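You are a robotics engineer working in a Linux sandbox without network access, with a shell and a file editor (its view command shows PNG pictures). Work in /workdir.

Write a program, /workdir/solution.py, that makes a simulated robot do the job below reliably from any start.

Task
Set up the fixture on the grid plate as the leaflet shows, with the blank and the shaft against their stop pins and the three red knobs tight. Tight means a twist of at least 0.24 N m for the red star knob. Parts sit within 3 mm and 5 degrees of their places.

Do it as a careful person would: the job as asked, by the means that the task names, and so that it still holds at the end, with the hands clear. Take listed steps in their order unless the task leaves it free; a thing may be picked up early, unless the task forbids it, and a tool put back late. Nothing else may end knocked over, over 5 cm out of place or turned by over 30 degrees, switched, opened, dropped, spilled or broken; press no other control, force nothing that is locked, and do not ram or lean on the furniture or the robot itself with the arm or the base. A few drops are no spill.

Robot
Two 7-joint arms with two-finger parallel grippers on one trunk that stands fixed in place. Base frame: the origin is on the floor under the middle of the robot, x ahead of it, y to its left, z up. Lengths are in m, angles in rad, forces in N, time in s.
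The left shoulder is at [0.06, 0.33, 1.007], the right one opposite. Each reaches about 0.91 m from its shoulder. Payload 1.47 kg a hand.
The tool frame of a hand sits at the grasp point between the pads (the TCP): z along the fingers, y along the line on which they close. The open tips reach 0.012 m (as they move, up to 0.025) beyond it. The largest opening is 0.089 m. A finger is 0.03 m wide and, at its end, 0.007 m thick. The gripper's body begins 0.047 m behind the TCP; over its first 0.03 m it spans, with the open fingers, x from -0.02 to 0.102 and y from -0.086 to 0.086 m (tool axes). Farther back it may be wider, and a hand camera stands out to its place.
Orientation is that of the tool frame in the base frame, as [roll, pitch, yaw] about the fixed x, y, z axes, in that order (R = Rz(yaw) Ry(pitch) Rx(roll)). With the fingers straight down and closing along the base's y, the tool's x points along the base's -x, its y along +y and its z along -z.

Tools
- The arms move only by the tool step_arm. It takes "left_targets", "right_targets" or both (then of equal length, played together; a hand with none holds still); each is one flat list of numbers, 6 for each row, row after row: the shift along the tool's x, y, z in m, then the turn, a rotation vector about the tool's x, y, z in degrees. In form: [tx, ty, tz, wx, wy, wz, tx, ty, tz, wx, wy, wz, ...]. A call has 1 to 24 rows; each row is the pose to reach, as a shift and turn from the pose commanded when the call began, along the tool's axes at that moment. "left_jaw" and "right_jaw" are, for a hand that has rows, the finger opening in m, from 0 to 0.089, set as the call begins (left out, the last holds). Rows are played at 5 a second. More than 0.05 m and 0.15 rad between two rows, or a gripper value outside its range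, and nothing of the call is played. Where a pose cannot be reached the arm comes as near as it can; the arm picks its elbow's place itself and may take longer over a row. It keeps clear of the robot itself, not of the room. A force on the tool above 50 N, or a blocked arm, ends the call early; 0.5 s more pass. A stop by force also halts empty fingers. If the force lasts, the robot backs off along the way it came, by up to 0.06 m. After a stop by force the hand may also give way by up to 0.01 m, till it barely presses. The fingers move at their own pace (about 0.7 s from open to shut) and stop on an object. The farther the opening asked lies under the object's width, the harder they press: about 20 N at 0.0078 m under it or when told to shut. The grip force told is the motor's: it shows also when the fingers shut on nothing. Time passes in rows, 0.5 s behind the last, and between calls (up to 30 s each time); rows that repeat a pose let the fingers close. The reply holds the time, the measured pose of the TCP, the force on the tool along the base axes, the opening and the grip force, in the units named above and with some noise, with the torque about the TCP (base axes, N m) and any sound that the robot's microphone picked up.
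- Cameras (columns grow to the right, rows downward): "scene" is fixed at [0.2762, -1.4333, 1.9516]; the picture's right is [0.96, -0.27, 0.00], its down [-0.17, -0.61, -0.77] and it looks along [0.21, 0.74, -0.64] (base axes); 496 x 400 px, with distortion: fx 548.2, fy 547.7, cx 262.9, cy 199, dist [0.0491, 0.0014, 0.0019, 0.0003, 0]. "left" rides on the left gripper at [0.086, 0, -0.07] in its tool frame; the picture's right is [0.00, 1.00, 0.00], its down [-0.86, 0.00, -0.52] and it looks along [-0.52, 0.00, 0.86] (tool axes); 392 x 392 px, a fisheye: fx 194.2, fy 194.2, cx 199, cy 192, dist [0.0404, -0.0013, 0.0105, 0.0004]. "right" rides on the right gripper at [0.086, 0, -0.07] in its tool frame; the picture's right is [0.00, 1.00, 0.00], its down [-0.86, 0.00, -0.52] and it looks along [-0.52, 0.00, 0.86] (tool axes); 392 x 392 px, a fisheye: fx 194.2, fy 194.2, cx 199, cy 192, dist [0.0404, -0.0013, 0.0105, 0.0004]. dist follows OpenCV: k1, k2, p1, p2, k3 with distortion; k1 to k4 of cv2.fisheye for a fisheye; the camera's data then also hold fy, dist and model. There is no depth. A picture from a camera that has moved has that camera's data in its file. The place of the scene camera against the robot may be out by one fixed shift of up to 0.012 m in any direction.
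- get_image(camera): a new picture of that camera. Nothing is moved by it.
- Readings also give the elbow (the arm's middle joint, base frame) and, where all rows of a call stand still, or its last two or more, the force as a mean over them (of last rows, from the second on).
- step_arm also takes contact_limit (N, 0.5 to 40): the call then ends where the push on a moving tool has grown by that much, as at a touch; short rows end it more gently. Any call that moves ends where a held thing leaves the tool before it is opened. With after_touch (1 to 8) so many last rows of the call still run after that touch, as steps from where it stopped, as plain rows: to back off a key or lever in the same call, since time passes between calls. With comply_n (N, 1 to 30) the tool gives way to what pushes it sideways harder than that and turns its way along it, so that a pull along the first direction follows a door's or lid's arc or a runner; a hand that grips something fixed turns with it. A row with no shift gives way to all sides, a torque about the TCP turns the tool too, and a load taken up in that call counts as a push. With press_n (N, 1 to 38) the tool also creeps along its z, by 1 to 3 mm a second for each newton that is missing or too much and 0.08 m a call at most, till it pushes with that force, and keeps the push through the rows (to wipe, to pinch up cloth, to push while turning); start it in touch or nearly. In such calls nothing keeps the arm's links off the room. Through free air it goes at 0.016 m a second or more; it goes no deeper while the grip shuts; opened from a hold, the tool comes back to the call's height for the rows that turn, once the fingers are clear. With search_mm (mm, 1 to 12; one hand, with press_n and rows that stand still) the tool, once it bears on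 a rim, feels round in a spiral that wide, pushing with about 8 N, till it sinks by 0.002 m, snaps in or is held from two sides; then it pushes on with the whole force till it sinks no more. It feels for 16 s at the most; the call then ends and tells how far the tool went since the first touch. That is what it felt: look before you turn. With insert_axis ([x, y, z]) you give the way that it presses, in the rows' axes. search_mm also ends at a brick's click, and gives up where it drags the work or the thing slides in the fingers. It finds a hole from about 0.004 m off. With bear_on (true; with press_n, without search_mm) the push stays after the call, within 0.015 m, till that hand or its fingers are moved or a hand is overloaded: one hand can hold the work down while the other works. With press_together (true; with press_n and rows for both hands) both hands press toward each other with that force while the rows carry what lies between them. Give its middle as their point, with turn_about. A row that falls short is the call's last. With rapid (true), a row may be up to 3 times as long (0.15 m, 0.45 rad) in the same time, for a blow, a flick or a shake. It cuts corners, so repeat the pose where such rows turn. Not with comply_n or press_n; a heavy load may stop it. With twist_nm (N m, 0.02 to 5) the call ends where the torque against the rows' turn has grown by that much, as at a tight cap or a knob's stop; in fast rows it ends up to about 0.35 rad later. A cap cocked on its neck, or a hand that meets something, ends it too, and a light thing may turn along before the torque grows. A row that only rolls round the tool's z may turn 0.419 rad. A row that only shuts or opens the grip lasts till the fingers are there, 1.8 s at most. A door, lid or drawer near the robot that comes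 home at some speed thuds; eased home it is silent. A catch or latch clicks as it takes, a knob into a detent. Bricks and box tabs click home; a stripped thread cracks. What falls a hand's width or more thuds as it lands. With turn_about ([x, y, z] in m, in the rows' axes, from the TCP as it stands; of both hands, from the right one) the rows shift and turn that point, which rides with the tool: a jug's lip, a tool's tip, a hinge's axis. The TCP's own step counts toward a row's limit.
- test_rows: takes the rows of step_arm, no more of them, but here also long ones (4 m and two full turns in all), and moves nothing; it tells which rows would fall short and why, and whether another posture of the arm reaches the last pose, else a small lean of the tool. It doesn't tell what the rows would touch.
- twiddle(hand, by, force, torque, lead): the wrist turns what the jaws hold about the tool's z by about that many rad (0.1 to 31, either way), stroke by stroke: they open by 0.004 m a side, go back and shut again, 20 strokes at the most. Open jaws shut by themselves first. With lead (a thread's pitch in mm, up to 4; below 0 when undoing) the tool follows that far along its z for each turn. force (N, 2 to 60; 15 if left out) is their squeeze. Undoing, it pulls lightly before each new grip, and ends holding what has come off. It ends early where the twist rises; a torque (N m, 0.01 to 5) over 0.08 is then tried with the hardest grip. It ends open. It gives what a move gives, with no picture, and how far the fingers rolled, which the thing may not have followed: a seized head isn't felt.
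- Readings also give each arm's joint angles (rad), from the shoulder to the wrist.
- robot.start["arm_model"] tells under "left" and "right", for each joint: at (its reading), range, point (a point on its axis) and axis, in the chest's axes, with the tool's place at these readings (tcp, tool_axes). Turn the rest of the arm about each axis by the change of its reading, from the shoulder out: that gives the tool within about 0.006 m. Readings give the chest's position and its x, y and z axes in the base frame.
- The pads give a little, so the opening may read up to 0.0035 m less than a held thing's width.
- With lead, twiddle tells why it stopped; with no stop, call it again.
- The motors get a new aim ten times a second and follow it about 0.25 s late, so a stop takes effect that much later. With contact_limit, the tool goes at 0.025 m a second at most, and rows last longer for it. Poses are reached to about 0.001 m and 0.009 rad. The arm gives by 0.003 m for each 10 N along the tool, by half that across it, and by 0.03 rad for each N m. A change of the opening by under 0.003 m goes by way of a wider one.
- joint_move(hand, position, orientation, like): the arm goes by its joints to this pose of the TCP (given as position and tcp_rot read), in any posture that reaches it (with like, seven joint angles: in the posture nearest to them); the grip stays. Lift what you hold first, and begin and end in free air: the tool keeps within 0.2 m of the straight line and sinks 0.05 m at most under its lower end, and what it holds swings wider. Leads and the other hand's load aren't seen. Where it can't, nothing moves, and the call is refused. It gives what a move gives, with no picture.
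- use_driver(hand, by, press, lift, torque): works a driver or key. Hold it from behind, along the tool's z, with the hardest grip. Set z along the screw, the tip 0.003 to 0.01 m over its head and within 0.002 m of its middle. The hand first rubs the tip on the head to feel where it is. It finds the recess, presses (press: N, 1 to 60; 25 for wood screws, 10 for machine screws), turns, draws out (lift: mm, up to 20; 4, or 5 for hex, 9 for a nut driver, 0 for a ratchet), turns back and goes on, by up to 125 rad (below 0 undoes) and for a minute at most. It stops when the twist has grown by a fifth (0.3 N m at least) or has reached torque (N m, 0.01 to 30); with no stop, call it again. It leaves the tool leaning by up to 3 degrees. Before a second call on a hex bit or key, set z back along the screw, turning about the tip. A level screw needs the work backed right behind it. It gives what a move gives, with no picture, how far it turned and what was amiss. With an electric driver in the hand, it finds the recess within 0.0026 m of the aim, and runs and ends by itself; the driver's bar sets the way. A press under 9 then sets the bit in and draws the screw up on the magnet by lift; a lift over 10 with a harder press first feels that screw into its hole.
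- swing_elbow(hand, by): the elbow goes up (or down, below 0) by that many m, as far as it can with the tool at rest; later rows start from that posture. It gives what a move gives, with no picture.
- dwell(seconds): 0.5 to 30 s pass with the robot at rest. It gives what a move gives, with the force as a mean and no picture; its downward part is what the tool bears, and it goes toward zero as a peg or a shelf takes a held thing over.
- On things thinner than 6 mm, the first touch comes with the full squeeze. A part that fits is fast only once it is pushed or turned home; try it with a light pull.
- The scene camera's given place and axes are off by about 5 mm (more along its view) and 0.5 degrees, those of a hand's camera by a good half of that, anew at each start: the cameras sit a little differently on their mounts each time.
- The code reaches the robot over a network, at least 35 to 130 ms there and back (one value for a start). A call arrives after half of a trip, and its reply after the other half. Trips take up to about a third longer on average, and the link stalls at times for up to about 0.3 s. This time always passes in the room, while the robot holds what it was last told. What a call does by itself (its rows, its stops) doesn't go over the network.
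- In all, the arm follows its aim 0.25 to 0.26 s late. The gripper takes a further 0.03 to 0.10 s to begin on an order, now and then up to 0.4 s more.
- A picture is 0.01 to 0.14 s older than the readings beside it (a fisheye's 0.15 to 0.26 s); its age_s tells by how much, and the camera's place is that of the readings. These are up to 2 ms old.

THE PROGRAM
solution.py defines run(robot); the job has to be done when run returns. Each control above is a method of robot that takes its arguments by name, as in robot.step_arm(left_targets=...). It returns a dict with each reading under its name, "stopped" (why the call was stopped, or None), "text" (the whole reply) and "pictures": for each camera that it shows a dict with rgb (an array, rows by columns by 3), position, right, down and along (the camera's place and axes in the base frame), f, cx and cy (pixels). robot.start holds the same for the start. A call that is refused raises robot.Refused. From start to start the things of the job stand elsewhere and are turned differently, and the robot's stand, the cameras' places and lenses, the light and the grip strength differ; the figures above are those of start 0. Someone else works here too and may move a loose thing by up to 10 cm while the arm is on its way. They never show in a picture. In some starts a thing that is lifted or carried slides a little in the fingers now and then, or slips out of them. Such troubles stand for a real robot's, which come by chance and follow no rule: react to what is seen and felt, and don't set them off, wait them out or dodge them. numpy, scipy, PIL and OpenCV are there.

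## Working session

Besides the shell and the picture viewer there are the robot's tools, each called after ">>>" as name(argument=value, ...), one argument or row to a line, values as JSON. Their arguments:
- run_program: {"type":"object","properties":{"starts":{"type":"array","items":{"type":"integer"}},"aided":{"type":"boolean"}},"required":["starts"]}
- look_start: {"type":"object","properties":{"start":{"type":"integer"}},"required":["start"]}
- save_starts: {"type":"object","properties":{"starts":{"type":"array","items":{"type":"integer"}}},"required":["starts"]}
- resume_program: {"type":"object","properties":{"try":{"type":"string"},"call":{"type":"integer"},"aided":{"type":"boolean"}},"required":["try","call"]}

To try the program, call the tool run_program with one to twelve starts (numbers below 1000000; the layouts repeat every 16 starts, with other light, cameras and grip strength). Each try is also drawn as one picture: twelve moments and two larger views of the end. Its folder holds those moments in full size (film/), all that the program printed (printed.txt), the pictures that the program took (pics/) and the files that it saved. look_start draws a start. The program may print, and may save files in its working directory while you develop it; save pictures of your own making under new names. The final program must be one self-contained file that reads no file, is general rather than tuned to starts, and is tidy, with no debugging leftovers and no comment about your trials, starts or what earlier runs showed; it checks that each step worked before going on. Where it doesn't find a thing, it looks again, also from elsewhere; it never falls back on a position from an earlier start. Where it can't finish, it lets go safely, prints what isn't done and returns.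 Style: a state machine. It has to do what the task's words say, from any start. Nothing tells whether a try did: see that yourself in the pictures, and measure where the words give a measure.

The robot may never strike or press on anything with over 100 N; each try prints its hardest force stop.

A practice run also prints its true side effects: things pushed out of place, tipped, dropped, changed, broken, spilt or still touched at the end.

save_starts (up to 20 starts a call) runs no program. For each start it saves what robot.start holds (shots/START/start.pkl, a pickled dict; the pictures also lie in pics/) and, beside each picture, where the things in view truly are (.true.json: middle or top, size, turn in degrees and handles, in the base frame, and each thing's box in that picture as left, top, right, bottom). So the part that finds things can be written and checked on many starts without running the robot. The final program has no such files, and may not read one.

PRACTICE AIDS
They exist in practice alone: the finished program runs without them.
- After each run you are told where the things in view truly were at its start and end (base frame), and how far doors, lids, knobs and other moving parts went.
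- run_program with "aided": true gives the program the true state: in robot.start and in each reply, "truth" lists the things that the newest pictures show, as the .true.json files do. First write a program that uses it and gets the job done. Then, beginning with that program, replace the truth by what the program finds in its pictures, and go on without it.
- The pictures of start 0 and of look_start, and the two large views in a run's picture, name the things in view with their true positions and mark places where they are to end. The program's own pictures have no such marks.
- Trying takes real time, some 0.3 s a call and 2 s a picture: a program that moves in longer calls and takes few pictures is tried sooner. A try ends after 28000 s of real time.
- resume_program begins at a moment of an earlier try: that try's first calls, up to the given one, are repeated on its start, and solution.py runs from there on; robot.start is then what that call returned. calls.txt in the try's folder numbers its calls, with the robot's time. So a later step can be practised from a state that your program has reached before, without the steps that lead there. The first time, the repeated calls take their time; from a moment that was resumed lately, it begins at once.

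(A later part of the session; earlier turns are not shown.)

```bash
cd /workdir; ls; wc -l src/*; cat build.py; cat ed.py; cat src/a_head.py src/b_view.py
```

```text
base.py
build.py
cal005.pkl
dev.py
e0.py
e1.py
e2.py
e3.py
e5.py
e6.py
e7.py
e8.py
ed.py
kin.py
lg
lg2
pics
q.py
r0.py
r1.py
runs
sheet.py
shots
solution.py
src
src_old19
start0
t1.py
t10.py
t11.py
t12.py
t13.py
t14.py
t15.py
t16.py
t17.py
t18.py
t19.py
t2.py
t20.py
t21.py
t22.py
t23.py
t3.py
t4.py
t5.py
t6.py
t7.py
t8.py
t9.py
tools.py
v
   82 src/a_head.py
  145 src/b_view.py
   73 src/c_plate.py
  429 src/d_parts.py
  162 src/e_arm.py
  261 src/f_plan.py
  720 src/g_job.py
   45 src/x_debug.py
 1917 total
import sys,glob,os
# usage: build.py [experiment.py]   (final: build.py --final)
parts=sorted(p for p in glob.glob('/workdir/src/*.py') if not os.path.basename(p).startswith('x_'))
text=''.join(open(p).read() for p in parts)
if '--final' in sys.argv: text=''.join(l for l in text.splitlines(True) if not l.rstrip().endswith('#D'))
else:
    text+=open('/workdir/src/x_debug.py').read()
    for a in sys.argv[1:]: text+='\n'+open(a).read()
open('/workdir/solution.py','w').write(text); compile(text,'solution.py','exec'); print(len(text.split('\n')),'lines')
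def sub(f,a,b):
    f='/workdir/src/'+f+'.py'; t=open(f).read(); assert t.count(a)==1,(f,t.count(a),a); open(f,'w').write(t.replace(a,b))
def between(f,a,b,new):
    """replace from a up to (not including) b"""
    f='/workdir/src/'+f+'.py'; t=open(f).read(); assert t.count(a)==1,(f,t.count(a),a); i=t.index(a); j=t.index(b,i+1); open(f,'w').write(t[:i]+new+t[j:])
import contextlib
import functools
import itertools

import cv2
import numpy as np
from scipy.optimize import least_squares
from scipy.spatial.distance import cdist
from scipy.spatial.transform import Rotation

UP = np.array([0.0, 0.0, 1.0])
FLIP = np.diag([1.0, -1.0, -1.0])

# The leaflet's plan. Holes are (row, column) from the plate's middle: rows count away from
# the robot, columns to its left.
PITCH = 0.030
PAD_HOLES = [(1, 3), (0, 2), (-1, 3)]
PIN_HOLES = [(3, -1), (2, 2), (1, 4), (-1, 4)]
POST_HOLES = [(3, 3), (0, -3), (-3, 3)]
VEE_HOLES = [(1, 0), (1, -2), (-1, 0), (-1, -2)]
STUDS = [(2, 3), (0, -2), (-2, 3)]
RINGS = {'red': PAD_HOLES, 'blue': PIN_HOLES, 'yellow': POST_HOLES}
PLUGS = [(i, j) for i in range(-3, 4) for j in range(-4, 5)
         if (i, j) not in PAD_HOLES + PIN_HOLES + POST_HOLES + VEE_HOLES + STUDS]


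def unit(v):
    v = np.asarray(v, float)
    return v / np.maximum(np.linalg.norm(v, axis=-1, keepdims=True), 1e-12)


def turn(rotvec):
    return Rotation.from_rotvec(rotvec).as_matrix()


def yawed(degrees):
    return turn(np.radians(degrees) * UP)


def wrap(degrees, period=360.0):
    return (degrees + period / 2) % period - period / 2


class Pose:
    """A rigid frame: origin p and axes R (as columns)."""

    def __init__(self, p=(0, 0, 0), R=None):
        self.p = np.array(p, float)
        self.R = np.eye(3) if R is None else np.array(R, float)

    def __mul__(self, other):
        return Pose(self.p + self.R @ other.p, self.R @ other.R)

    def __call__(self, points):
        return np.asarray(points, float) @ self.R.T + self.p

    def inv(self):
        return Pose(-self.R.T @ self.p, self.R.T)

    def shifted(self, by):
        return Pose(self.p + by, self.R)

    def turned(self, rotvec, about=None):
        R = turn(rotvec)
        about = self.p if about is None else about
        return Pose(about + R @ (self.p - about), R @ self.R)

    @property
    def yaw(self):
        return np.degrees(np.arctan2(self.R[1, 0], self.R[0, 0]))

    @property
    def tilt(self):
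        return np.degrees(np.arccos(np.clip(self.R[2, 2], -1, 1)))


def flat(x, y, z, yaw=0.0):
    return Pose((x, y, z), yawed(yaw))


def hole(ij, z=0.0):
    return np.array([ij[0] * PITCH, ij[1] * PITCH, z])


# ---------------------------------------------------------------- pictures

def tip_depth(opening):
    """How far the fingertips stand beyond the TCP: they swing on links as they close."""
    sine = (0.03547 - (0.089 - opening) / 2) / 0.055
    return 0.055 * np.sqrt(1 - sine ** 2) - 0.030


def box_corners(low, high):
    return np.array([[x, y, z] for x in (low[0], high[0]) for y in (low[1], high[1])
                     for z in (low[2], high[2])])


def sample(image, uv):
    """Bilinear samples of an image at pixel positions of any shape."""
    shape = uv.shape[:-1]
    uv = uv.reshape(-1, 2).astype(np.float32)
    count = len(uv)
    uv = np.pad(uv, ((0, -count % 512 or 512 * (count == 0)), (0, 0))).reshape(-1, 512, 2)
    out = cv2.remap(image, uv[..., 0], uv[..., 1], cv2.INTER_LINEAR, borderMode=cv2.BORDER_REPLICATE)
    return out.reshape(-1, *image.shape[2:])[:count].reshape(*shape, *image.shape[2:])


def camera_pose(picture):
    axes = np.column_stack([picture['right'], picture['down'], picture['along']])
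    return Pose(picture['position'], Rotation.from_matrix(axes).as_matrix())


class View:
    """A picture with its lens and place. For a hand camera it knows what the gripper hides."""

    def __init__(self, picture, tool=None, mount=None, opening=0.089):
        self.focal = np.array([picture['f'], picture.get('fy', picture['f'])])
        self.centre = np.array([picture['cx'], picture['cy']])
        self.dist = np.array(picture['dist'], float)
        self.fisheye = picture['model'] == 'fisheye'
        self.tool, self.opening = tool, opening
        self.camera = camera_pose(picture) if tool is None else tool * mount
        rgb = picture['rgb'].astype(np.float32)
        self.clear = self._clear_mask(rgb.shape[:2])
        self.rgb = self._balanced(rgb)
        self.soft = cv2.GaussianBlur(np.sqrt(self.rgb + 0.05), (0, 0), 0.6)

    def _clear_mask(self, shape):
        mask = np.zeros(shape, np.uint8)
        mask[2:-2, 2:-2] = 1
        if self.tool is None:
            return mask
        v, u = np.indices(shape)
        mask[np.hypot(u - self.centre[0], v - self.centre[1]) > 1.10 * self.focal[0]] = 0
        mask[int(self.centre[1] + 0.60 * self.focal[1]):] = 0
        half, tip = self.opening / 2, tip_depth(self.opening)
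        for side in (-1, 1):
            for low, high in (((-0.016, half - 0.0005, tip - 0.040), (0.016, half + 0.010, tip + 0.001)),
                              ((-0.018, half, -0.060), (0.018, half + 0.024, tip - 0.036)),
                              ((-0.018, half, -0.060), (0.018, 0.090, tip - 0.050))):
                corners = box_corners(low, high) * [1, side, 1]
                hull = cv2.convexHull(np.round(self.project(self.tool(corners))).astype(np.int32))
                cv2.fillConvexPoly(mask, hull, 0)
        return cv2.erode(mask, np.ones((3, 3), np.uint8))

    def _balanced(self, rgb):
        """The picture scaled so that its commonest colour, the grey of the bench, is (1, 1, 1)."""
        pixels = rgb[self.clear > 0][::3] + 2.0
        tint = np.log(pixels[:, [0, 2]] / pixels[:, [1]])
        counts, a, b = np.histogram2d(*tint.T, bins=60, range=[(-0.7, 0.5), (-0.5, 0.7)])
        i, j = np.unravel_index(cv2.GaussianBlur(counts, (0, 0), 1.5).argmax(), counts.shape)
        grey = np.linalg.norm(tint - [a[i] + 0.01, b[j] + 0.01], axis=1) < 0.08
        return ((rgb + 2.0) / np.median(pixels[grey], axis=0)).astype(np.float32)

    def project(self, points, camera=None):
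        camera = camera or self.camera
        x, y, z = np.moveaxis((np.asarray(points) - camera.p) @ camera.R, -1, 0)
        k = self.dist
        if self.fisheye:
            r = np.maximum(np.hypot(x, y), 1e-9)
            theta = np.arctan2(r, z)
            t2 = np.minimum(theta, 1.6) ** 2
            scale = theta * (1 + t2 * (k[0] + t2 * (k[1] + t2 * (k[2] + t2 * k[3])))) / r
        else:
            z = np.maximum(z, 1e-3)
            r2 = (x * x + y * y) / (z * z)
            scale = (1 + r2 * (k[0] + r2 * k[1])) / z
        return np.stack([x * scale, y * scale], -1) * self.focal + self.centre

    def sees(self, uv):
        pixel = np.clip(np.round(uv).astype(int), 0, np.array(self.clear.shape[::-1]) - 1)
        return self.clear[pixel[..., 1], pixel[..., 0]] > 0

    def from_above(self, x, y, z):
        """The picture laid onto the level z over the grid x, y; and where that is in view."""
        grid = np.stack([*np.meshgrid(x, y, indexing='ij'), np.full((len(x), len(y)), z)], -1)
        uv = self.project(grid)
        return sample(self.rgb, uv), self.sees(uv)


def colourfulness(rgb, colour):
    """How strongly balanced pixels show a colour, from 0 to 1."""
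    r, g, b = np.moveaxis(np.log(rgb + 0.12), -1, 0)
    tint = np.abs(r - g) + np.abs(g - b)
    if colour == 'red':
        strength = (r - np.maximum(g, b)) - np.maximum(g - b - 0.1, 0)
    elif colour == 'blue':
        strength = b - np.maximum(r, g)
    elif colour == 'yellow':
        strength = np.minimum(r, g) - b - np.maximum(r - g - 0.15, 0) - 0.1
    elif colour == 'black':
        strength = np.minimum(1.3 * (0.1 - g), 1.0 - 2 * tint)
    elif colour == 'steel':
        strength = np.minimum(1.0 - 2.5 * tint, 1.5 * (0.5 - g))
    else:
        strength = np.minimum(0.9 - 2.5 * tint, 0.6 + g)
    return np.clip(strength / 0.45, 0, 1)


def circle(centre, radius, count):
    """Points and tangents of a level circle."""
    angle = (np.arange(count) + 0.5) * 2 * np.pi / count
    radial = np.column_stack([np.cos(angle), np.sin(angle), 0 * angle])
    return np.asarray(centre) + radius * radial, np.cross(UP, radial)


def find_edges(view, points, tangents, reach):
    """For points on a model's outline: the picture's edge within `reach` pixels across it.

    Returns the edge's pixel, the direction across it, and a weight (0 where there is none).
    """
    uv = view.project(points)
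    along = unit(view.project(points + 2e-4 * tangents) - uv)
    across = along[:, ::-1] * [1, -1]
    steps = np.arange(-reach - 1.0, reach + 1.01, 0.5)
    spots = uv[:, None] + steps[:, None] * across[:, None]
    profile = sum(sample(view.soft, spots + s * along[:, None]) for s in (-0.8, 0, 0.8)) / 3
    slope = np.sqrt(np.mean((profile[:, 2:] - profile[:, :-2]) ** 2, -1))
    steps = steps[1:-1]
    peak = (slope[:, 1:-1] >= slope[:, :-2]) & (slope[:, 1:-1] > slope[:, 2:])
    merit = peak * np.sqrt(slope[:, 1:-1]) * np.exp(-0.5 * (steps[1:-1] / reach) ** 2)
    best, rows = merit.argmax(1) + 1, np.arange(len(uv))
    before, here, after = (slope[rows, best + k] for k in (-1, 0, 1))
    offset = steps[best] + 0.25 * np.clip((after - before) / np.maximum(2 * here - before - after, 1e-6), -1, 1)
    found = uv + offset[:, None] * across
    weight = np.clip((here - 0.012) / 0.03, 0, 1) * peak.any(1) * view.sees(uv) * view.sees(found)
    return found, across, weight
```

```bash
cd /workdir; cat src/c_plate.py
```

```text
# ---------------------------------------------------------------- the plate and the cameras

BENCH_GUESS = 0.74
PLATE_THICKNESS = 0.022
PLATE_HALF = np.array([0.114, 0.144])
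PLUG_RADIUS, RING_RADIUS = 0.0055, 0.009


def spot_plate(view):
    """The plate's rough pose from the pattern of its coloured rings, or None."""
    cell, level = 0.002, BENCH_GUESS + PLATE_THICKNESS
    x, y = np.arange(0.35, 1.1, cell), np.arange(-0.6, 0.6, cell)
    rgb, seen = view.from_above(x, y, level)
    evidence = {}
    for colour in RINGS:
        paint = colourfulness(rgb, colour) * seen
        spots = cv2.GaussianBlur(paint, (0, 0), 2.5) - 1.5 * cv2.GaussianBlur(paint, (0, 0), 8)
        evidence[colour] = np.clip(spots, 0, 0.12) / 0.12
    best = (0.0, None)
    for yaw in np.arange(-30, 30.1, 2.0):
        score = 0
        for colour, holes in RINGS.items():
            for ij in holes:
                dx, dy, _ = yawed(yaw) @ hole(ij) / cell
                score = score + cv2.warpAffine(evidence[colour], np.float32([[1, 0, -dy], [0, 1, -dx]]), (len(y), len(x)))
        score = cv2.GaussianBlur(score, (0, 0), 1)
        i, j = np.unravel_index(score.argmax(), score.shape)
        if score[i, j] > best[0]:
            best = (score[i, j], flat(x[i], y[j], level, yaw))
    return best[1] if best[0] > 4.0 else None


def plate_marks():
    """Outlines of the plate's rings and plugs, in its own frame."""
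    rings = [circle(hole(ij), RING_RADIUS, 24) for holes in RINGS.values() for ij in holes]
    plugs = [circle(hole(ij), PLUG_RADIUS, 12) for ij in PLUGS]
    return (np.vstack(part) for part in zip(*rings, *plugs))


def calibrate(views, plate, mounts):
    """Fits the plate's pose and the hand cameras' mounts to pictures of the plate.

    views maps each hand to its pictures. Returns the plate, the mounts and the misfit in pixels.
    """
    points, tangents = plate_marks()
    hands = list(views)

    def unpack(x):
        fitted = {h: mounts[h] * Pose(x[4 + 6 * k:7 + 6 * k], turn(x[7 + 6 * k:10 + 6 * k])) for k, h in enumerate(hands)}
        return plate.turned(x[3] * UP).shifted(x[:3]), fitted

    x = np.zeros(4 + 6 * len(hands))
    spread = np.r_[0.02, 0.02, 0.02, 0.1, np.tile([0.003] * 3 + [0.006] * 3, len(hands))]
    for reach in (6, 4, 2.5, 1.5, 1.5):
        pose, fitted = unpack(x)
        matches = []
        for hand in hands:
            for view in views[hand]:
                view.camera = view.tool * fitted[hand]
                found, across, weight = find_edges(view, pose(points), tangents @ pose.R.T, reach)
                keep = weight > 0.2
                matches.append((hand, view, points[keep], found[keep], across[keep], weight[keep]))

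        def misfit(x):
            pose, fitted = unpack(x)
            return np.concatenate([w * np.sum((view.project(pose(p), view.tool * fitted[h]) - uv) * n, 1)
                                   for h, view, p, uv, n, w in matches] + [x / spread])

        result = least_squares(misfit, x, loss='cauchy', f_scale=reach / 3, x_scale=spread)
        x = result.x
    return (*unpack(x), np.median(np.abs(result.fun)))
```

```bash
cd /workdir; cat src/d_parts.py
```

```text
# ---------------------------------------------------------------- the parts

PEG_LENGTH, PEG_RADIUS = 0.012, 0.005
STUD_HEIGHT, STUD_RADIUS = 0.068, 0.004
CLAMP_LEVEL = 0.048
RACK_THICKNESS = 0.020
CRADLE_LEVEL = 0.008
EDGE_SPACING = 0.002
X, Y = np.eye(3)[:2]


def grid(x, y, z, spacing):
    """Points that fill a box given by three ranges, any of which may be a single value."""
    axes = [np.linspace(min(r), max(r), int(np.ceil(np.ptp(r) / spacing)) + 1) for r in (x, y, z)]
    return np.stack(np.meshgrid(*axes), -1).reshape(-1, 3)


class Shape:
    """A rigid thing as it shows in pictures: edges (each between two faces), round barrels, and paint."""

    def __init__(self):
        self.edges = np.zeros((0, 4, 3))
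        self.barrels, self.paints = [], []
        self.eave = None

    def _add(self, points, tangents, face_a, face_b):
        rows = np.stack(np.broadcast_arrays(points, tangents, face_a, face_b), 1)
        self.edges = np.vstack([self.edges, rows])
        return self

    def line(self, a, b, face_a, face_b):
        a, b = np.asarray(a, float), np.asarray(b, float)
        count = max(2, int(np.linalg.norm(b - a) / EDGE_SPACING))
        share = (np.arange(count)[:, None] + 0.5) / count
        return self._add(a + share * (b - a), unit(b - a), unit(face_a), unit(face_b))

    def prism(self, profile, half, axes):
        """A counter-clockwise profile in the first two of the axes, drawn out along the third."""
        axes = np.array(axes, float)
        corners = np.array(profile) @ axes[:2]
        sides = [np.array([q[1] - p[1], p[0] - q[0]]) @ axes[:2] for p, q in zip(profile, profile[1:] + profile[:1])]
        for k, corner in enumerate(corners):
            self.line(corner - half * axes[2], corner + half * axes[2], sides[k - 1], sides[k])
            for end in (axes[2], -axes[2]):
                self.line(corner + half * end, corners[(k + 1) % len(corners)] + half * end, sides[k], end)
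        return self

    def box(self, half_x, half_y, height):
        return self.prism([(-half_x, 0), (half_x, 0), (half_x, height), (-half_x, height)], half_y, [X, UP, Y])

    def ring(self, radius, z, cap=0, bore=False, frame=Pose()):
        """A circle round the frame's z: the rim of a cap (+1 top, -1 bottom), a bore, or a painted line."""
        points, tangents = circle((0, 0, z), radius, max(16, int(2 * np.pi * radius / EDGE_SPACING)))
        outward = np.cross(tangents, UP) @ frame.R.T
        face = cap * frame.R[:, 2] if cap else outward
        return self._add(frame(points), tangents @ frame.R.T, face if bore else outward, face)

    def cylinder(self, radius, low, high, frame=Pose(), top=True):
        self.barrels.append((frame, radius, low, high))
        self.ring(radius, low, cap=-1, frame=frame)
        return self.ring(radius, high, cap=1, frame=frame) if top else self

    def overhang(self, z, half_x, half_y):
        """The underside of the body, which hides from above what stands out below it."""
        self.eave = (z, half_x, half_y)
        return self

    def paint(self, colour, points, normals=None):
        """Points that show in a colour: on a face with these normals, or, without any, from all sides."""
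        self.paints.append((colour, points, None if normals is None else np.broadcast_to(normals, points.shape)))
        return self

    def paint_band(self, colour, radius, z):
        points, tangents = circle((0, 0, z), radius, 24)
        return self.paint(colour, points, np.cross(tangents, UP))

    def paint_cap(self, colour, radius, z, cap):
        return self.paint(colour, circle((0, 0, z), radius, 16)[0], cap * UP)

    def surface(self):
        """Points on the edges and the barrels."""
        hoops = [frame(circle(z * UP, radius, 18)[0]) for frame, radius, low, high in self.barrels
                 for z in np.arange(low, high, 0.004)]
        return np.vstack([self.edges[:, 0], *hoops])

    def _exposed(self, points, eye):
        if self.eave is None or eye[2] <= self.eave[0]:
            return np.ones(len(points), bool)
        z, *half = self.eave
        crossing = points + (eye - points) * ((z - points[:, [2]]) / (eye[2] - points[:, [2]] + 1e-9))
        return (points[:, 2] > z - 1e-6) | (np.sum((crossing[:, :2] / half) ** 2, 1) > 1.1)

    def outline(self, pose, eye):
        """Points and tangents (base frame) of the edges that face the eye."""
        eye = pose.inv()(eye)
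        sight = unit(eye - self.edges[:, 0])
        facing = np.maximum(np.sum(sight * self.edges[:, 2], 1), np.sum(sight * self.edges[:, 3], 1)) > 0.05
        points, tangents = [self.edges[facing, 0]], [self.edges[facing, 1]]
        for frame, radius, low, high in self.barrels:
            x, y, _ = frame.inv()(eye)
            if np.hypot(x, y) > 1.5 * radius:
                z = np.arange(low + EDGE_SPACING / 2, high, EDGE_SPACING)
                for angle in np.arctan2(y, x) + np.array([-1, 1]) * np.arccos(radius / np.hypot(x, y)):
                    points.append(frame(np.outer(z, UP) + radius * np.array([np.cos(angle), np.sin(angle), 0])))
                    tangents.append(np.tile(frame.R[:, 2], (len(z), 1)))
        points, tangents = np.vstack(points), np.vstack(tangents)
        keep = self._exposed(points, eye)
        return pose(points[keep]), tangents[keep] @ pose.R.T

    def patches(self, pose, eye):
        """The painted points (base frame) that face the eye: (colour, points)."""
        eye = pose.inv()(eye)
        for colour, points, normals in self.paints:
            keep = self._exposed(points, eye)
            if normals is not None:
                keep &= np.sum(unit(eye - points) * normals, 1) > 0.45
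            if keep.any():
                yield colour, pose(points[keep])


class Kind:
    """A kind of part, lying one way. Its origin is in the middle of the face that it stands on.

    low and high bound its body; period is the turn about z after which it looks the same (0: any).
    """

    def __init__(self, name, shape, low, high, period, pegs=(), frame=Pose(), upright=None):
        self.name, self.shape, self.period, self.frame = name, shape, period, frame
        self.low, self.high = np.array(low), np.array(high)
        self.middle = (self.low + self.high)[2] / 2
        self.pegs = pegs
        for peg in pegs:
            shape.cylinder(PEG_RADIUS, -PEG_LENGTH, 0, Pose(peg), top=False).overhang(0, *self.high[:2])
        self.points = frame(shape.surface())
        self.upright, self.fallen = upright or self, []

    def may_fall(self, *ways, middle=None):
        """Adds ways to lie: (side that is down, side ahead, period).

        The side ahead is the one to roll it onto next, on the way to standing upright.
        """
        self.middle = middle or self.middle
        for down, ahead, period in ways:
            R = np.array([ahead, np.cross(ahead, down), -down])
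            middle, points = R @ (self.middle * UP), self.points @ R.T
            frame = Pose(-np.r_[middle[:2], points[:, 2].min()], R)
            points = frame(self.points)
            fallen = Kind(self.name, self.shape, points.min(0), points.max(0), period, frame=frame, upright=self)
            fallen.middle = frame(self.middle * UP)[2]
            self.fallen.append(fallen)
        return self

    def outline(self, pose, eye):
        return self.shape.outline(pose * self.frame, eye)

    def patches(self, pose, eye):
        return self.shape.patches(pose * self.frame, eye)


ON_SIDE, ON_HEAD = (X, -UP, 360), (UP, X, 0)


def banded(name, radius, height, metal, colour, band):
    shape = Shape().cylinder(radius, 0, height - 0.0015, top=False).ring(radius - 0.0003, height - 0.0015, cap=1)
    shape.ring(radius, band[0]).ring(radius, band[1]).paint_band(colour, radius, np.mean(band))
    shape.paint_cap(metal, 0.5 * radius, height, 1).paint_cap(metal, 0.8 * radius, 0, -1)
    if band[0] > 0.010:
        shape.paint_band(metal, radius, band[0] / 2)
    kind = Kind(name, shape, (-radius, -radius, 0), (radius, radius, height), 0, [(0, 0, 0)])
    return kind.may_fall(ON_SIDE, ON_HEAD)


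PAD = banded('rest pad', 0.012, 0.012, 'black', 'red', (0.003, 0.009))
PIN = banded('stop pin', 0.008, 0.028, 'grey', 'blue', (0.0208, 0.025))
POST = banded('heel post', 0.009, 0.048, 'black', 'yellow', (0.036, 0.043))
VEE = Kind('vee block',
           Shape().prism([(-0.038, 0), (0.038, 0), (0.038, 0.0275), (0.016, 0.0275), (0, 0.012), (-0.016, 0.0275),
                          (-0.038, 0.0275)], 0.010, [Y, UP, X])
           .paint('black', grid((-0.007, 0.007), (-0.034, 0.034), (0.004, 0.009), 0.005)),
           (-0.010, -0.038, 0), (0.010, 0.038, 0.028), 180, [(0, -PITCH, 0), (0, PITCH, 0)]
           ).may_fall(ON_SIDE, (UP, X, 180), (Y, -UP, 360))
BLANK = Kind('blank', Shape().box(0.050, 0.028, 0.036).paint('grey', grid((-0.046, 0.046), (-0.024, 0.024), (0.018,), 0.008)),
             (-0.050, -0.028, 0), (0.050, 0.028, 0.036), 180).may_fall((Y, X, 180), (X, -UP, 180))
SHAFT = Kind('shaft', Shape().cylinder(0.015, -0.070, 0.070, Pose(0.015 * UP, turn(np.pi / 2 * Y)))
             .paint('grey', grid((-0.066, 0.066), (-0.008, 0.008), (0.015,), 0.008)),
             (-0.070, -0.015, 0), (0.070, 0.015, 0.030), 180)
STRAP = Kind('strap clamp',
             Shape().prism([(-0.040, 0), (0.036, 0), (0.036, 0.005), (0.016, 0.012), (-0.040, 0.012)], 0.012, [X, UP, Y])
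             .ring(0.004, 0.012, cap=1, bore=True).ring(0.004, 0, cap=-1, bore=True)
             .line((0.016, -0.012, 0), (0.016, 0.012, 0), -UP, -UP)
             .paint('steel', grid((-0.036, 0.032), (-0.008, 0.008), (0.003,), 0.016)),
             (-0.040, -0.012, 0), (0.036, 0.012, 0.012), 360
             ).may_fall((UP, -X, 360), (-X, -UP, 360), (Y, -X, 360), (-Y, -X, 360))
KNOB = Kind('star knob',
            Shape().cylinder(0.0172, 0.008, 0.021).cylinder(0.009, 0, 0.008, top=False).overhang(0.008, 0.017, 0.017)
            .ring(0.004, 0.022, cap=1, bore=True).ring(0.004, 0, cap=-1, bore=True)
            .paint_band('red', 0.016, 0.015).paint_cap('red', 0.007, 0.022, 1).paint_cap('red', 0.013, 0.008, -1)
            .paint_band('yellow', 0.009, 0.003).paint_cap('yellow', 0.0065, 0, -1),
            (-0.018, -0.018, 0), (0.018, 0.018, 0.022), 0).may_fall(ON_SIDE, ON_HEAD, middle=0.015)


def block(name, half_x, half_y, height):
    return Kind(name, Shape().box(half_x, half_y, height), (-half_x, -half_y, 0), (half_x, half_y, height), 180)


RACK = block('rack', 0.082, 0.1237, RACK_THICKNESS)
CRADLE = block('cradle', 0.080, 0.025, 0.012)
PLATE = block('plate', *PLATE_HALF, PLATE_THICKNESS)
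PLATE_CLAMP = block('plate clamp', 0.014, 0.014, 0.030)
BENCH = Kind('bench', Shape(), (-1, -1, -0.02), (1, 1, 0), 180)
STUD = Kind('stud', Shape(), (-STUD_RADIUS, -STUD_RADIUS, 0), (STUD_RADIUS, STUD_RADIUS, STUD_HEIGHT), 0)
FLOORS = (BENCH, PLATE, RACK, CRADLE)
RACK_SLOTS = ([(PAD, (-0.0582, y)) for y in (0.102, 0.051, 0.0)] + [(PIN, (-0.0582, y)) for y in (-0.051, -0.102)]
              + [(PIN, (0.0, y)) for y in (0.102, 0.051)] + [(POST, (0.0, y)) for y in (0.0, -0.051, -0.102)]
              + [(VEE, (0.0595, y)) for y in (0.060, -0.060)])


class Thing:
    """A part, or something in the way, where it was last seen."""

    def __init__(self, kind, pose):
        self.kind, self.pose = kind, pose
        self.centre = pose(kind.middle * UP)
        self.corners = pose(box_corners(kind.low, kind.high))
        self.top = self.corners[:, 2].max()

    def gap(self, points):
        """How far points are from the thing and the space under it (negative inside)."""
        low, high = self.kind.low, self.kind.high
        local = self.pose.inv()(points)
        rounding = 0.0 if self.kind.period else high[0]
        outside = np.abs(local[:, :2] - (low + high)[:2] / 2) - (high - low)[:2] / 2 + rounding
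        beside = np.hypot(*np.maximum(outside, 0).T) + np.minimum(outside.max(1), 0) - rounding
        above = local[:, 2] - high[2]
        return np.hypot(np.maximum(beside, 0), np.maximum(above, 0)) + np.minimum(np.maximum(beside, above), 0)


# ---------------------------------------------------------------- finding parts in pictures

SLIDE = np.eye(6)[[0, 1]]
SLIDE_AND_TURN = np.eye(6)[[0, 1, 5]]
ALL_BUT_ROLL = np.eye(6)[[0, 1, 2, 4, 5]]
ALL_WAYS = np.eye(6)


def distinct(view, points, tangents):
    """Which outline points a picture can tell apart: of edges that run together in it, the nearest."""
    uv = view.project(points)
    along = unit(view.project(points + 2e-4 * tangents) - uv)
    depth = np.linalg.norm(points - view.camera.p, axis=1)
    together = (cdist(uv, uv) < 2.8) & (np.abs(along @ along.T) > 0.8)
    return ~np.any(together & (depth[:, None] - depth > 0.0025), 1)


def fit(kind, pose, views, freedoms=None, reaches=(4, 2.5, 1.5, 1.5), floor=-np.inf):
    """Moves the pose along the freedoms (rows: shift, turn) till its outline lies on the pictures' edges.

    Edges under the level `floor` are left out. Returns the pose and the share of its outline that
    the pictures bear out.
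    """
    if freedoms is None:
        freedoms = SLIDE_AND_TURN if kind.period else SLIDE
    support = 0.0
    for reach in reaches:
        slopes, offsets, weights, shown = [], [], [], 0
        for view in views:
            points, tangents = kind.outline(pose, view.camera.p)
            keep = view.sees(view.project(points)) & (points[:, 2] > floor + 0.001)
            points, tangents = points[keep], tangents[keep]
            if not len(points):
                continue
            keep = distinct(view, points, tangents)
            points, tangents = points[keep], tangents[keep]
            found, across, weight = find_edges(view, points, tangents, reach)
            uv = view.project(points)
            moved = [points + 1e-4 * (f[:3] + np.cross(f[3:], points - pose.p)) for f in freedoms]
            slopes.append(np.column_stack([np.sum((view.project(m) - uv) * across, 1) / 1e-4 for m in moved]))
            offsets.append(np.sum((found - uv) * across, 1))
            weights.append(weight)
            shown += len(points)
        if shown < 12:
            return pose, 0.0
        slopes, offsets, weights = np.vstack(slopes), np.concatenate(offsets), np.concatenate(weights)
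        stiffness = np.diag([0.3 / 0.003 ** 2 if np.any(f[:3]) else 0.3 / 0.1 ** 2 for f in freedoms])
        step = np.zeros(len(freedoms))
        for _ in range(6):
            w = weights / (1 + ((offsets - slopes @ step) / (reach / 3)) ** 2)
            step = np.linalg.solve((slopes.T * w) @ slopes + stiffness, (slopes.T * w) @ offsets)
        twist = step @ freedoms
        pose = pose.turned(twist[3:]).shifted(twist[:3])
        support = np.sum(weights * (np.abs(offsets - slopes @ step) < 1.0)) / shown
    return pose, support


def likeness(kind, pose, views):
    """How well the pictures show a kind's colours at a pose, from 0 to 1; each colour counts alike."""
    shares = {}
    for view in views:
        for colour, points in kind.patches(pose, view.camera.p):
            uv = view.project(points)
            shares.setdefault(colour, []).extend(colourfulness(sample(view.rgb, uv[view.sees(uv)]), colour))
    means = [np.mean(values) for values in shares.values() if len(values) > 2]
    return np.mean(means) if means else 0.0


class Chart:
    """Some pictures laid onto one level: their edges, with the direction as a doubled angle, and their colours."""

    CELL = 0.0015

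    def __init__(self, views, level, low, high, colours):
        self.x, self.y = (np.arange(a, b, self.CELL) for a, b in zip(low, high))
        total, count = 0, 0
        for view in views:
            rgb, seen = view.from_above(self.x, self.y, level)
            soft = cv2.GaussianBlur(np.sqrt(rgb + 0.05), (0, 0), 0.7)
            dx, dy = (cv2.Sobel(soft, cv2.CV_32F, *order) / 8 for order in ((0, 1), (1, 0)))
            xx, xy, yy = (np.mean(a * b, -1) for a, b in ((dx, dx), (dx, dy), (dy, dy)))
            edges = np.dstack([xx - yy, 2 * xy]) / (xx + yy + 0.012 ** 2)[..., None]
            seen = cv2.erode(seen.astype(np.uint8), np.ones((5, 5), np.uint8))[..., None]
            total = total + np.dstack([edges, *(colourfulness(rgb, colour) for colour in colours)]) * seen
            count = count + seen
        self.layers = cv2.split((total / np.maximum(count, 1)).astype(np.float32))

    def match(self, layer, points, weights):
        """For each place of the chart, the weighted mean of a layer at points relative to that place."""
        size = int(np.abs(points[:, :2]).max() / self.CELL) + 2
        kernel = np.zeros((2 * size + 1, 2 * size + 1), np.float32)
        np.add.at(kernel, tuple((np.round(points[:, :2] / self.CELL).astype(int) + size).T), weights / len(points))
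        return cv2.filter2D(self.layers[layer], -1, kernel, borderType=cv2.BORDER_CONSTANT)


def hunt(kind, level, views, low, high, count):
    """The likeliest poses of a kind that stands on a level within a rectangle: (score, pose)."""
    points, tangents = kind.outline(Pose(), 5 * UP)
    keep = (np.abs(tangents[:, 2]) < 0.8) & (points[:, 2] > np.median(points[:, 2]) - 0.009)
    points, tangents = points[keep], tangents[keep]
    patches = list(kind.patches(Pose(), 5 * UP))
    margin = np.abs(points[:, :2]).max()
    chart = Chart(views, level + np.median(points[:, 2]), np.array(low[:2]) - margin, np.array(high[:2]) + margin,
                  [colour for colour, _ in patches])
    x, y = np.meshgrid(chart.x, chart.y, indexing='ij')
    best, best_yaw = np.full(x.shape, -1.0), np.zeros(x.shape)
    for yaw in np.arange(0, kind.period or 1, np.clip(np.degrees(0.0035 / margin), 2, 10)):
        R = yawed(yaw).T
        tx, ty = unit((tangents @ R)[:, :2]).T
        score = chart.match(0, points @ R, ty * ty - tx * tx) + chart.match(1, points @ R, -2 * tx * ty)
        if patches:
            paint = np.mean([chart.match(2 + k, spots @ R, 1.0) for k, (_, spots) in enumerate(patches)], 0)
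            score = 0.65 * score + 0.35 * paint
        best_yaw[score > best] = yaw
        best = np.maximum(best, score)
    best[(x < low[0]) | (x > high[0]) | (y < low[1]) | (y > high[1])] = -1
    found = []
    while len(found) < count and best.max() > 0:
        at = np.unravel_index(best.argmax(), best.shape)
        found.append((best[at], flat(x[at], y[at], level, best_yaw[at])))
        best[np.hypot(x - x[at], y - y[at]) < 0.012] = -1
    return found


def implausibility(thing, things):
    """A loss of merit for a thing that would hang in the air or reach into other things."""
    points = thing.pose(thing.kind.points)
    body = points[(thing.pose * thing.kind.frame).inv()(points)[:, 2] > -1e-6]
    hanging = min(other.gap(points).min() for other in things) - CRADLE_LEVEL * (thing.kind is SHAFT)
    sunk = -min(other.gap(body).min() for other in things if other.kind not in (VEE, CRADLE))
    return 25 * np.clip(max(hanging, sunk) - 0.003, 0, 0.005)


def appraise(thing, views, things, freedoms=None, reaches=(4, 2.5, 1.5, 1.5)):
    """A thing fitted to the pictures, with a merit that is near 1 if it is really there: (merit, Thing)."""
    pose, support = fit(thing.kind, thing.pose, views, freedoms, reaches)
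    thing = Thing(thing.kind, pose)
    thing.note = (support, likeness(thing.kind, pose, views), implausibility(thing, things))  #D
    paint = min(likeness(thing.kind, pose, views), support + 0.35)
    return 0.6 * support + 0.4 * paint - implausibility(thing, things), thing


def best_first(rated):
    return sorted(rated, key=lambda item: -item[0])


def rests(kind, floor):
    """The ways and levels in which a kind may come to rest on a floor."""
    if kind.pegs:
        yield kind, floor.top + PEG_LENGTH
    if kind is SHAFT and floor.kind is BENCH:
        yield kind, floor.top + CRADLE_LEVEL
    if not kind.pegs or floor.kind in (PLATE, RACK):
        yield kind, floor.top
    for way in kind.fallen:
        yield way, floor.top


def seek(kind, views, low, high, things, likely=(), fallen=True):
    """Where within a rectangle, apart from the known things, a part of a kind may be and how it lies.

    The likely things are tried as well. Returns (merit, Thing) for places that differ, best first.
    """
    solid = [other for other in things if other.kind is kind or other.kind not in FLOORS + (STUD, VEE)]

    def is_new(thing):
        return all(other.gap(thing.centre[None])[0] > (0.002 if other.kind is kind else -0.002) for other in solid)

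    guesses = list(likely)
    for floor in (thing for thing in things if thing.kind in FLOORS + (BLANK,)):
        a = np.maximum(low[:2], floor.corners.min(0)[:2] - 0.01)
        b = np.minimum(high[:2], floor.corners.max(0)[:2] + 0.01)
        for way, level in rests(kind, floor):
            if np.all(a < b) and (fallen or way is kind):
                guesses += list(filter(is_new, (Thing(way, pose) for _, pose in hunt(way, level, views, a, b, 12))))[:5]
    rated = []
    for _, guess in best_first(appraise(guess, views, things, reaches=(4, 2)) for guess in guesses)[:7]:
        turns = [yaw for yaw in (0, -2, 2, 180) if abs(yaw) < max(guess.kind.period, 1)]
        merit, level = best_first(appraise(Thing(guess.kind, guess.pose * flat(0, 0, 0, yaw)), views, things)
                                  for yaw in turns)[0]
        rated.append((merit, level))
        if fallen:
            merit, leaning = appraise(level, views, things, ALL_WAYS, (5, 4, 3, 2.5, 1.5, 1.5))
            rated.append((merit - 0.05, leaning))
    seek.rated = best_first(rated)  #D
    found = []
    for merit, thing in best_first(rated):
        if is_new(thing) and all(other.gap(thing.centre[None])[0] > 0.002 for _, other in found):
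            found.append((merit, thing))
    return found
```

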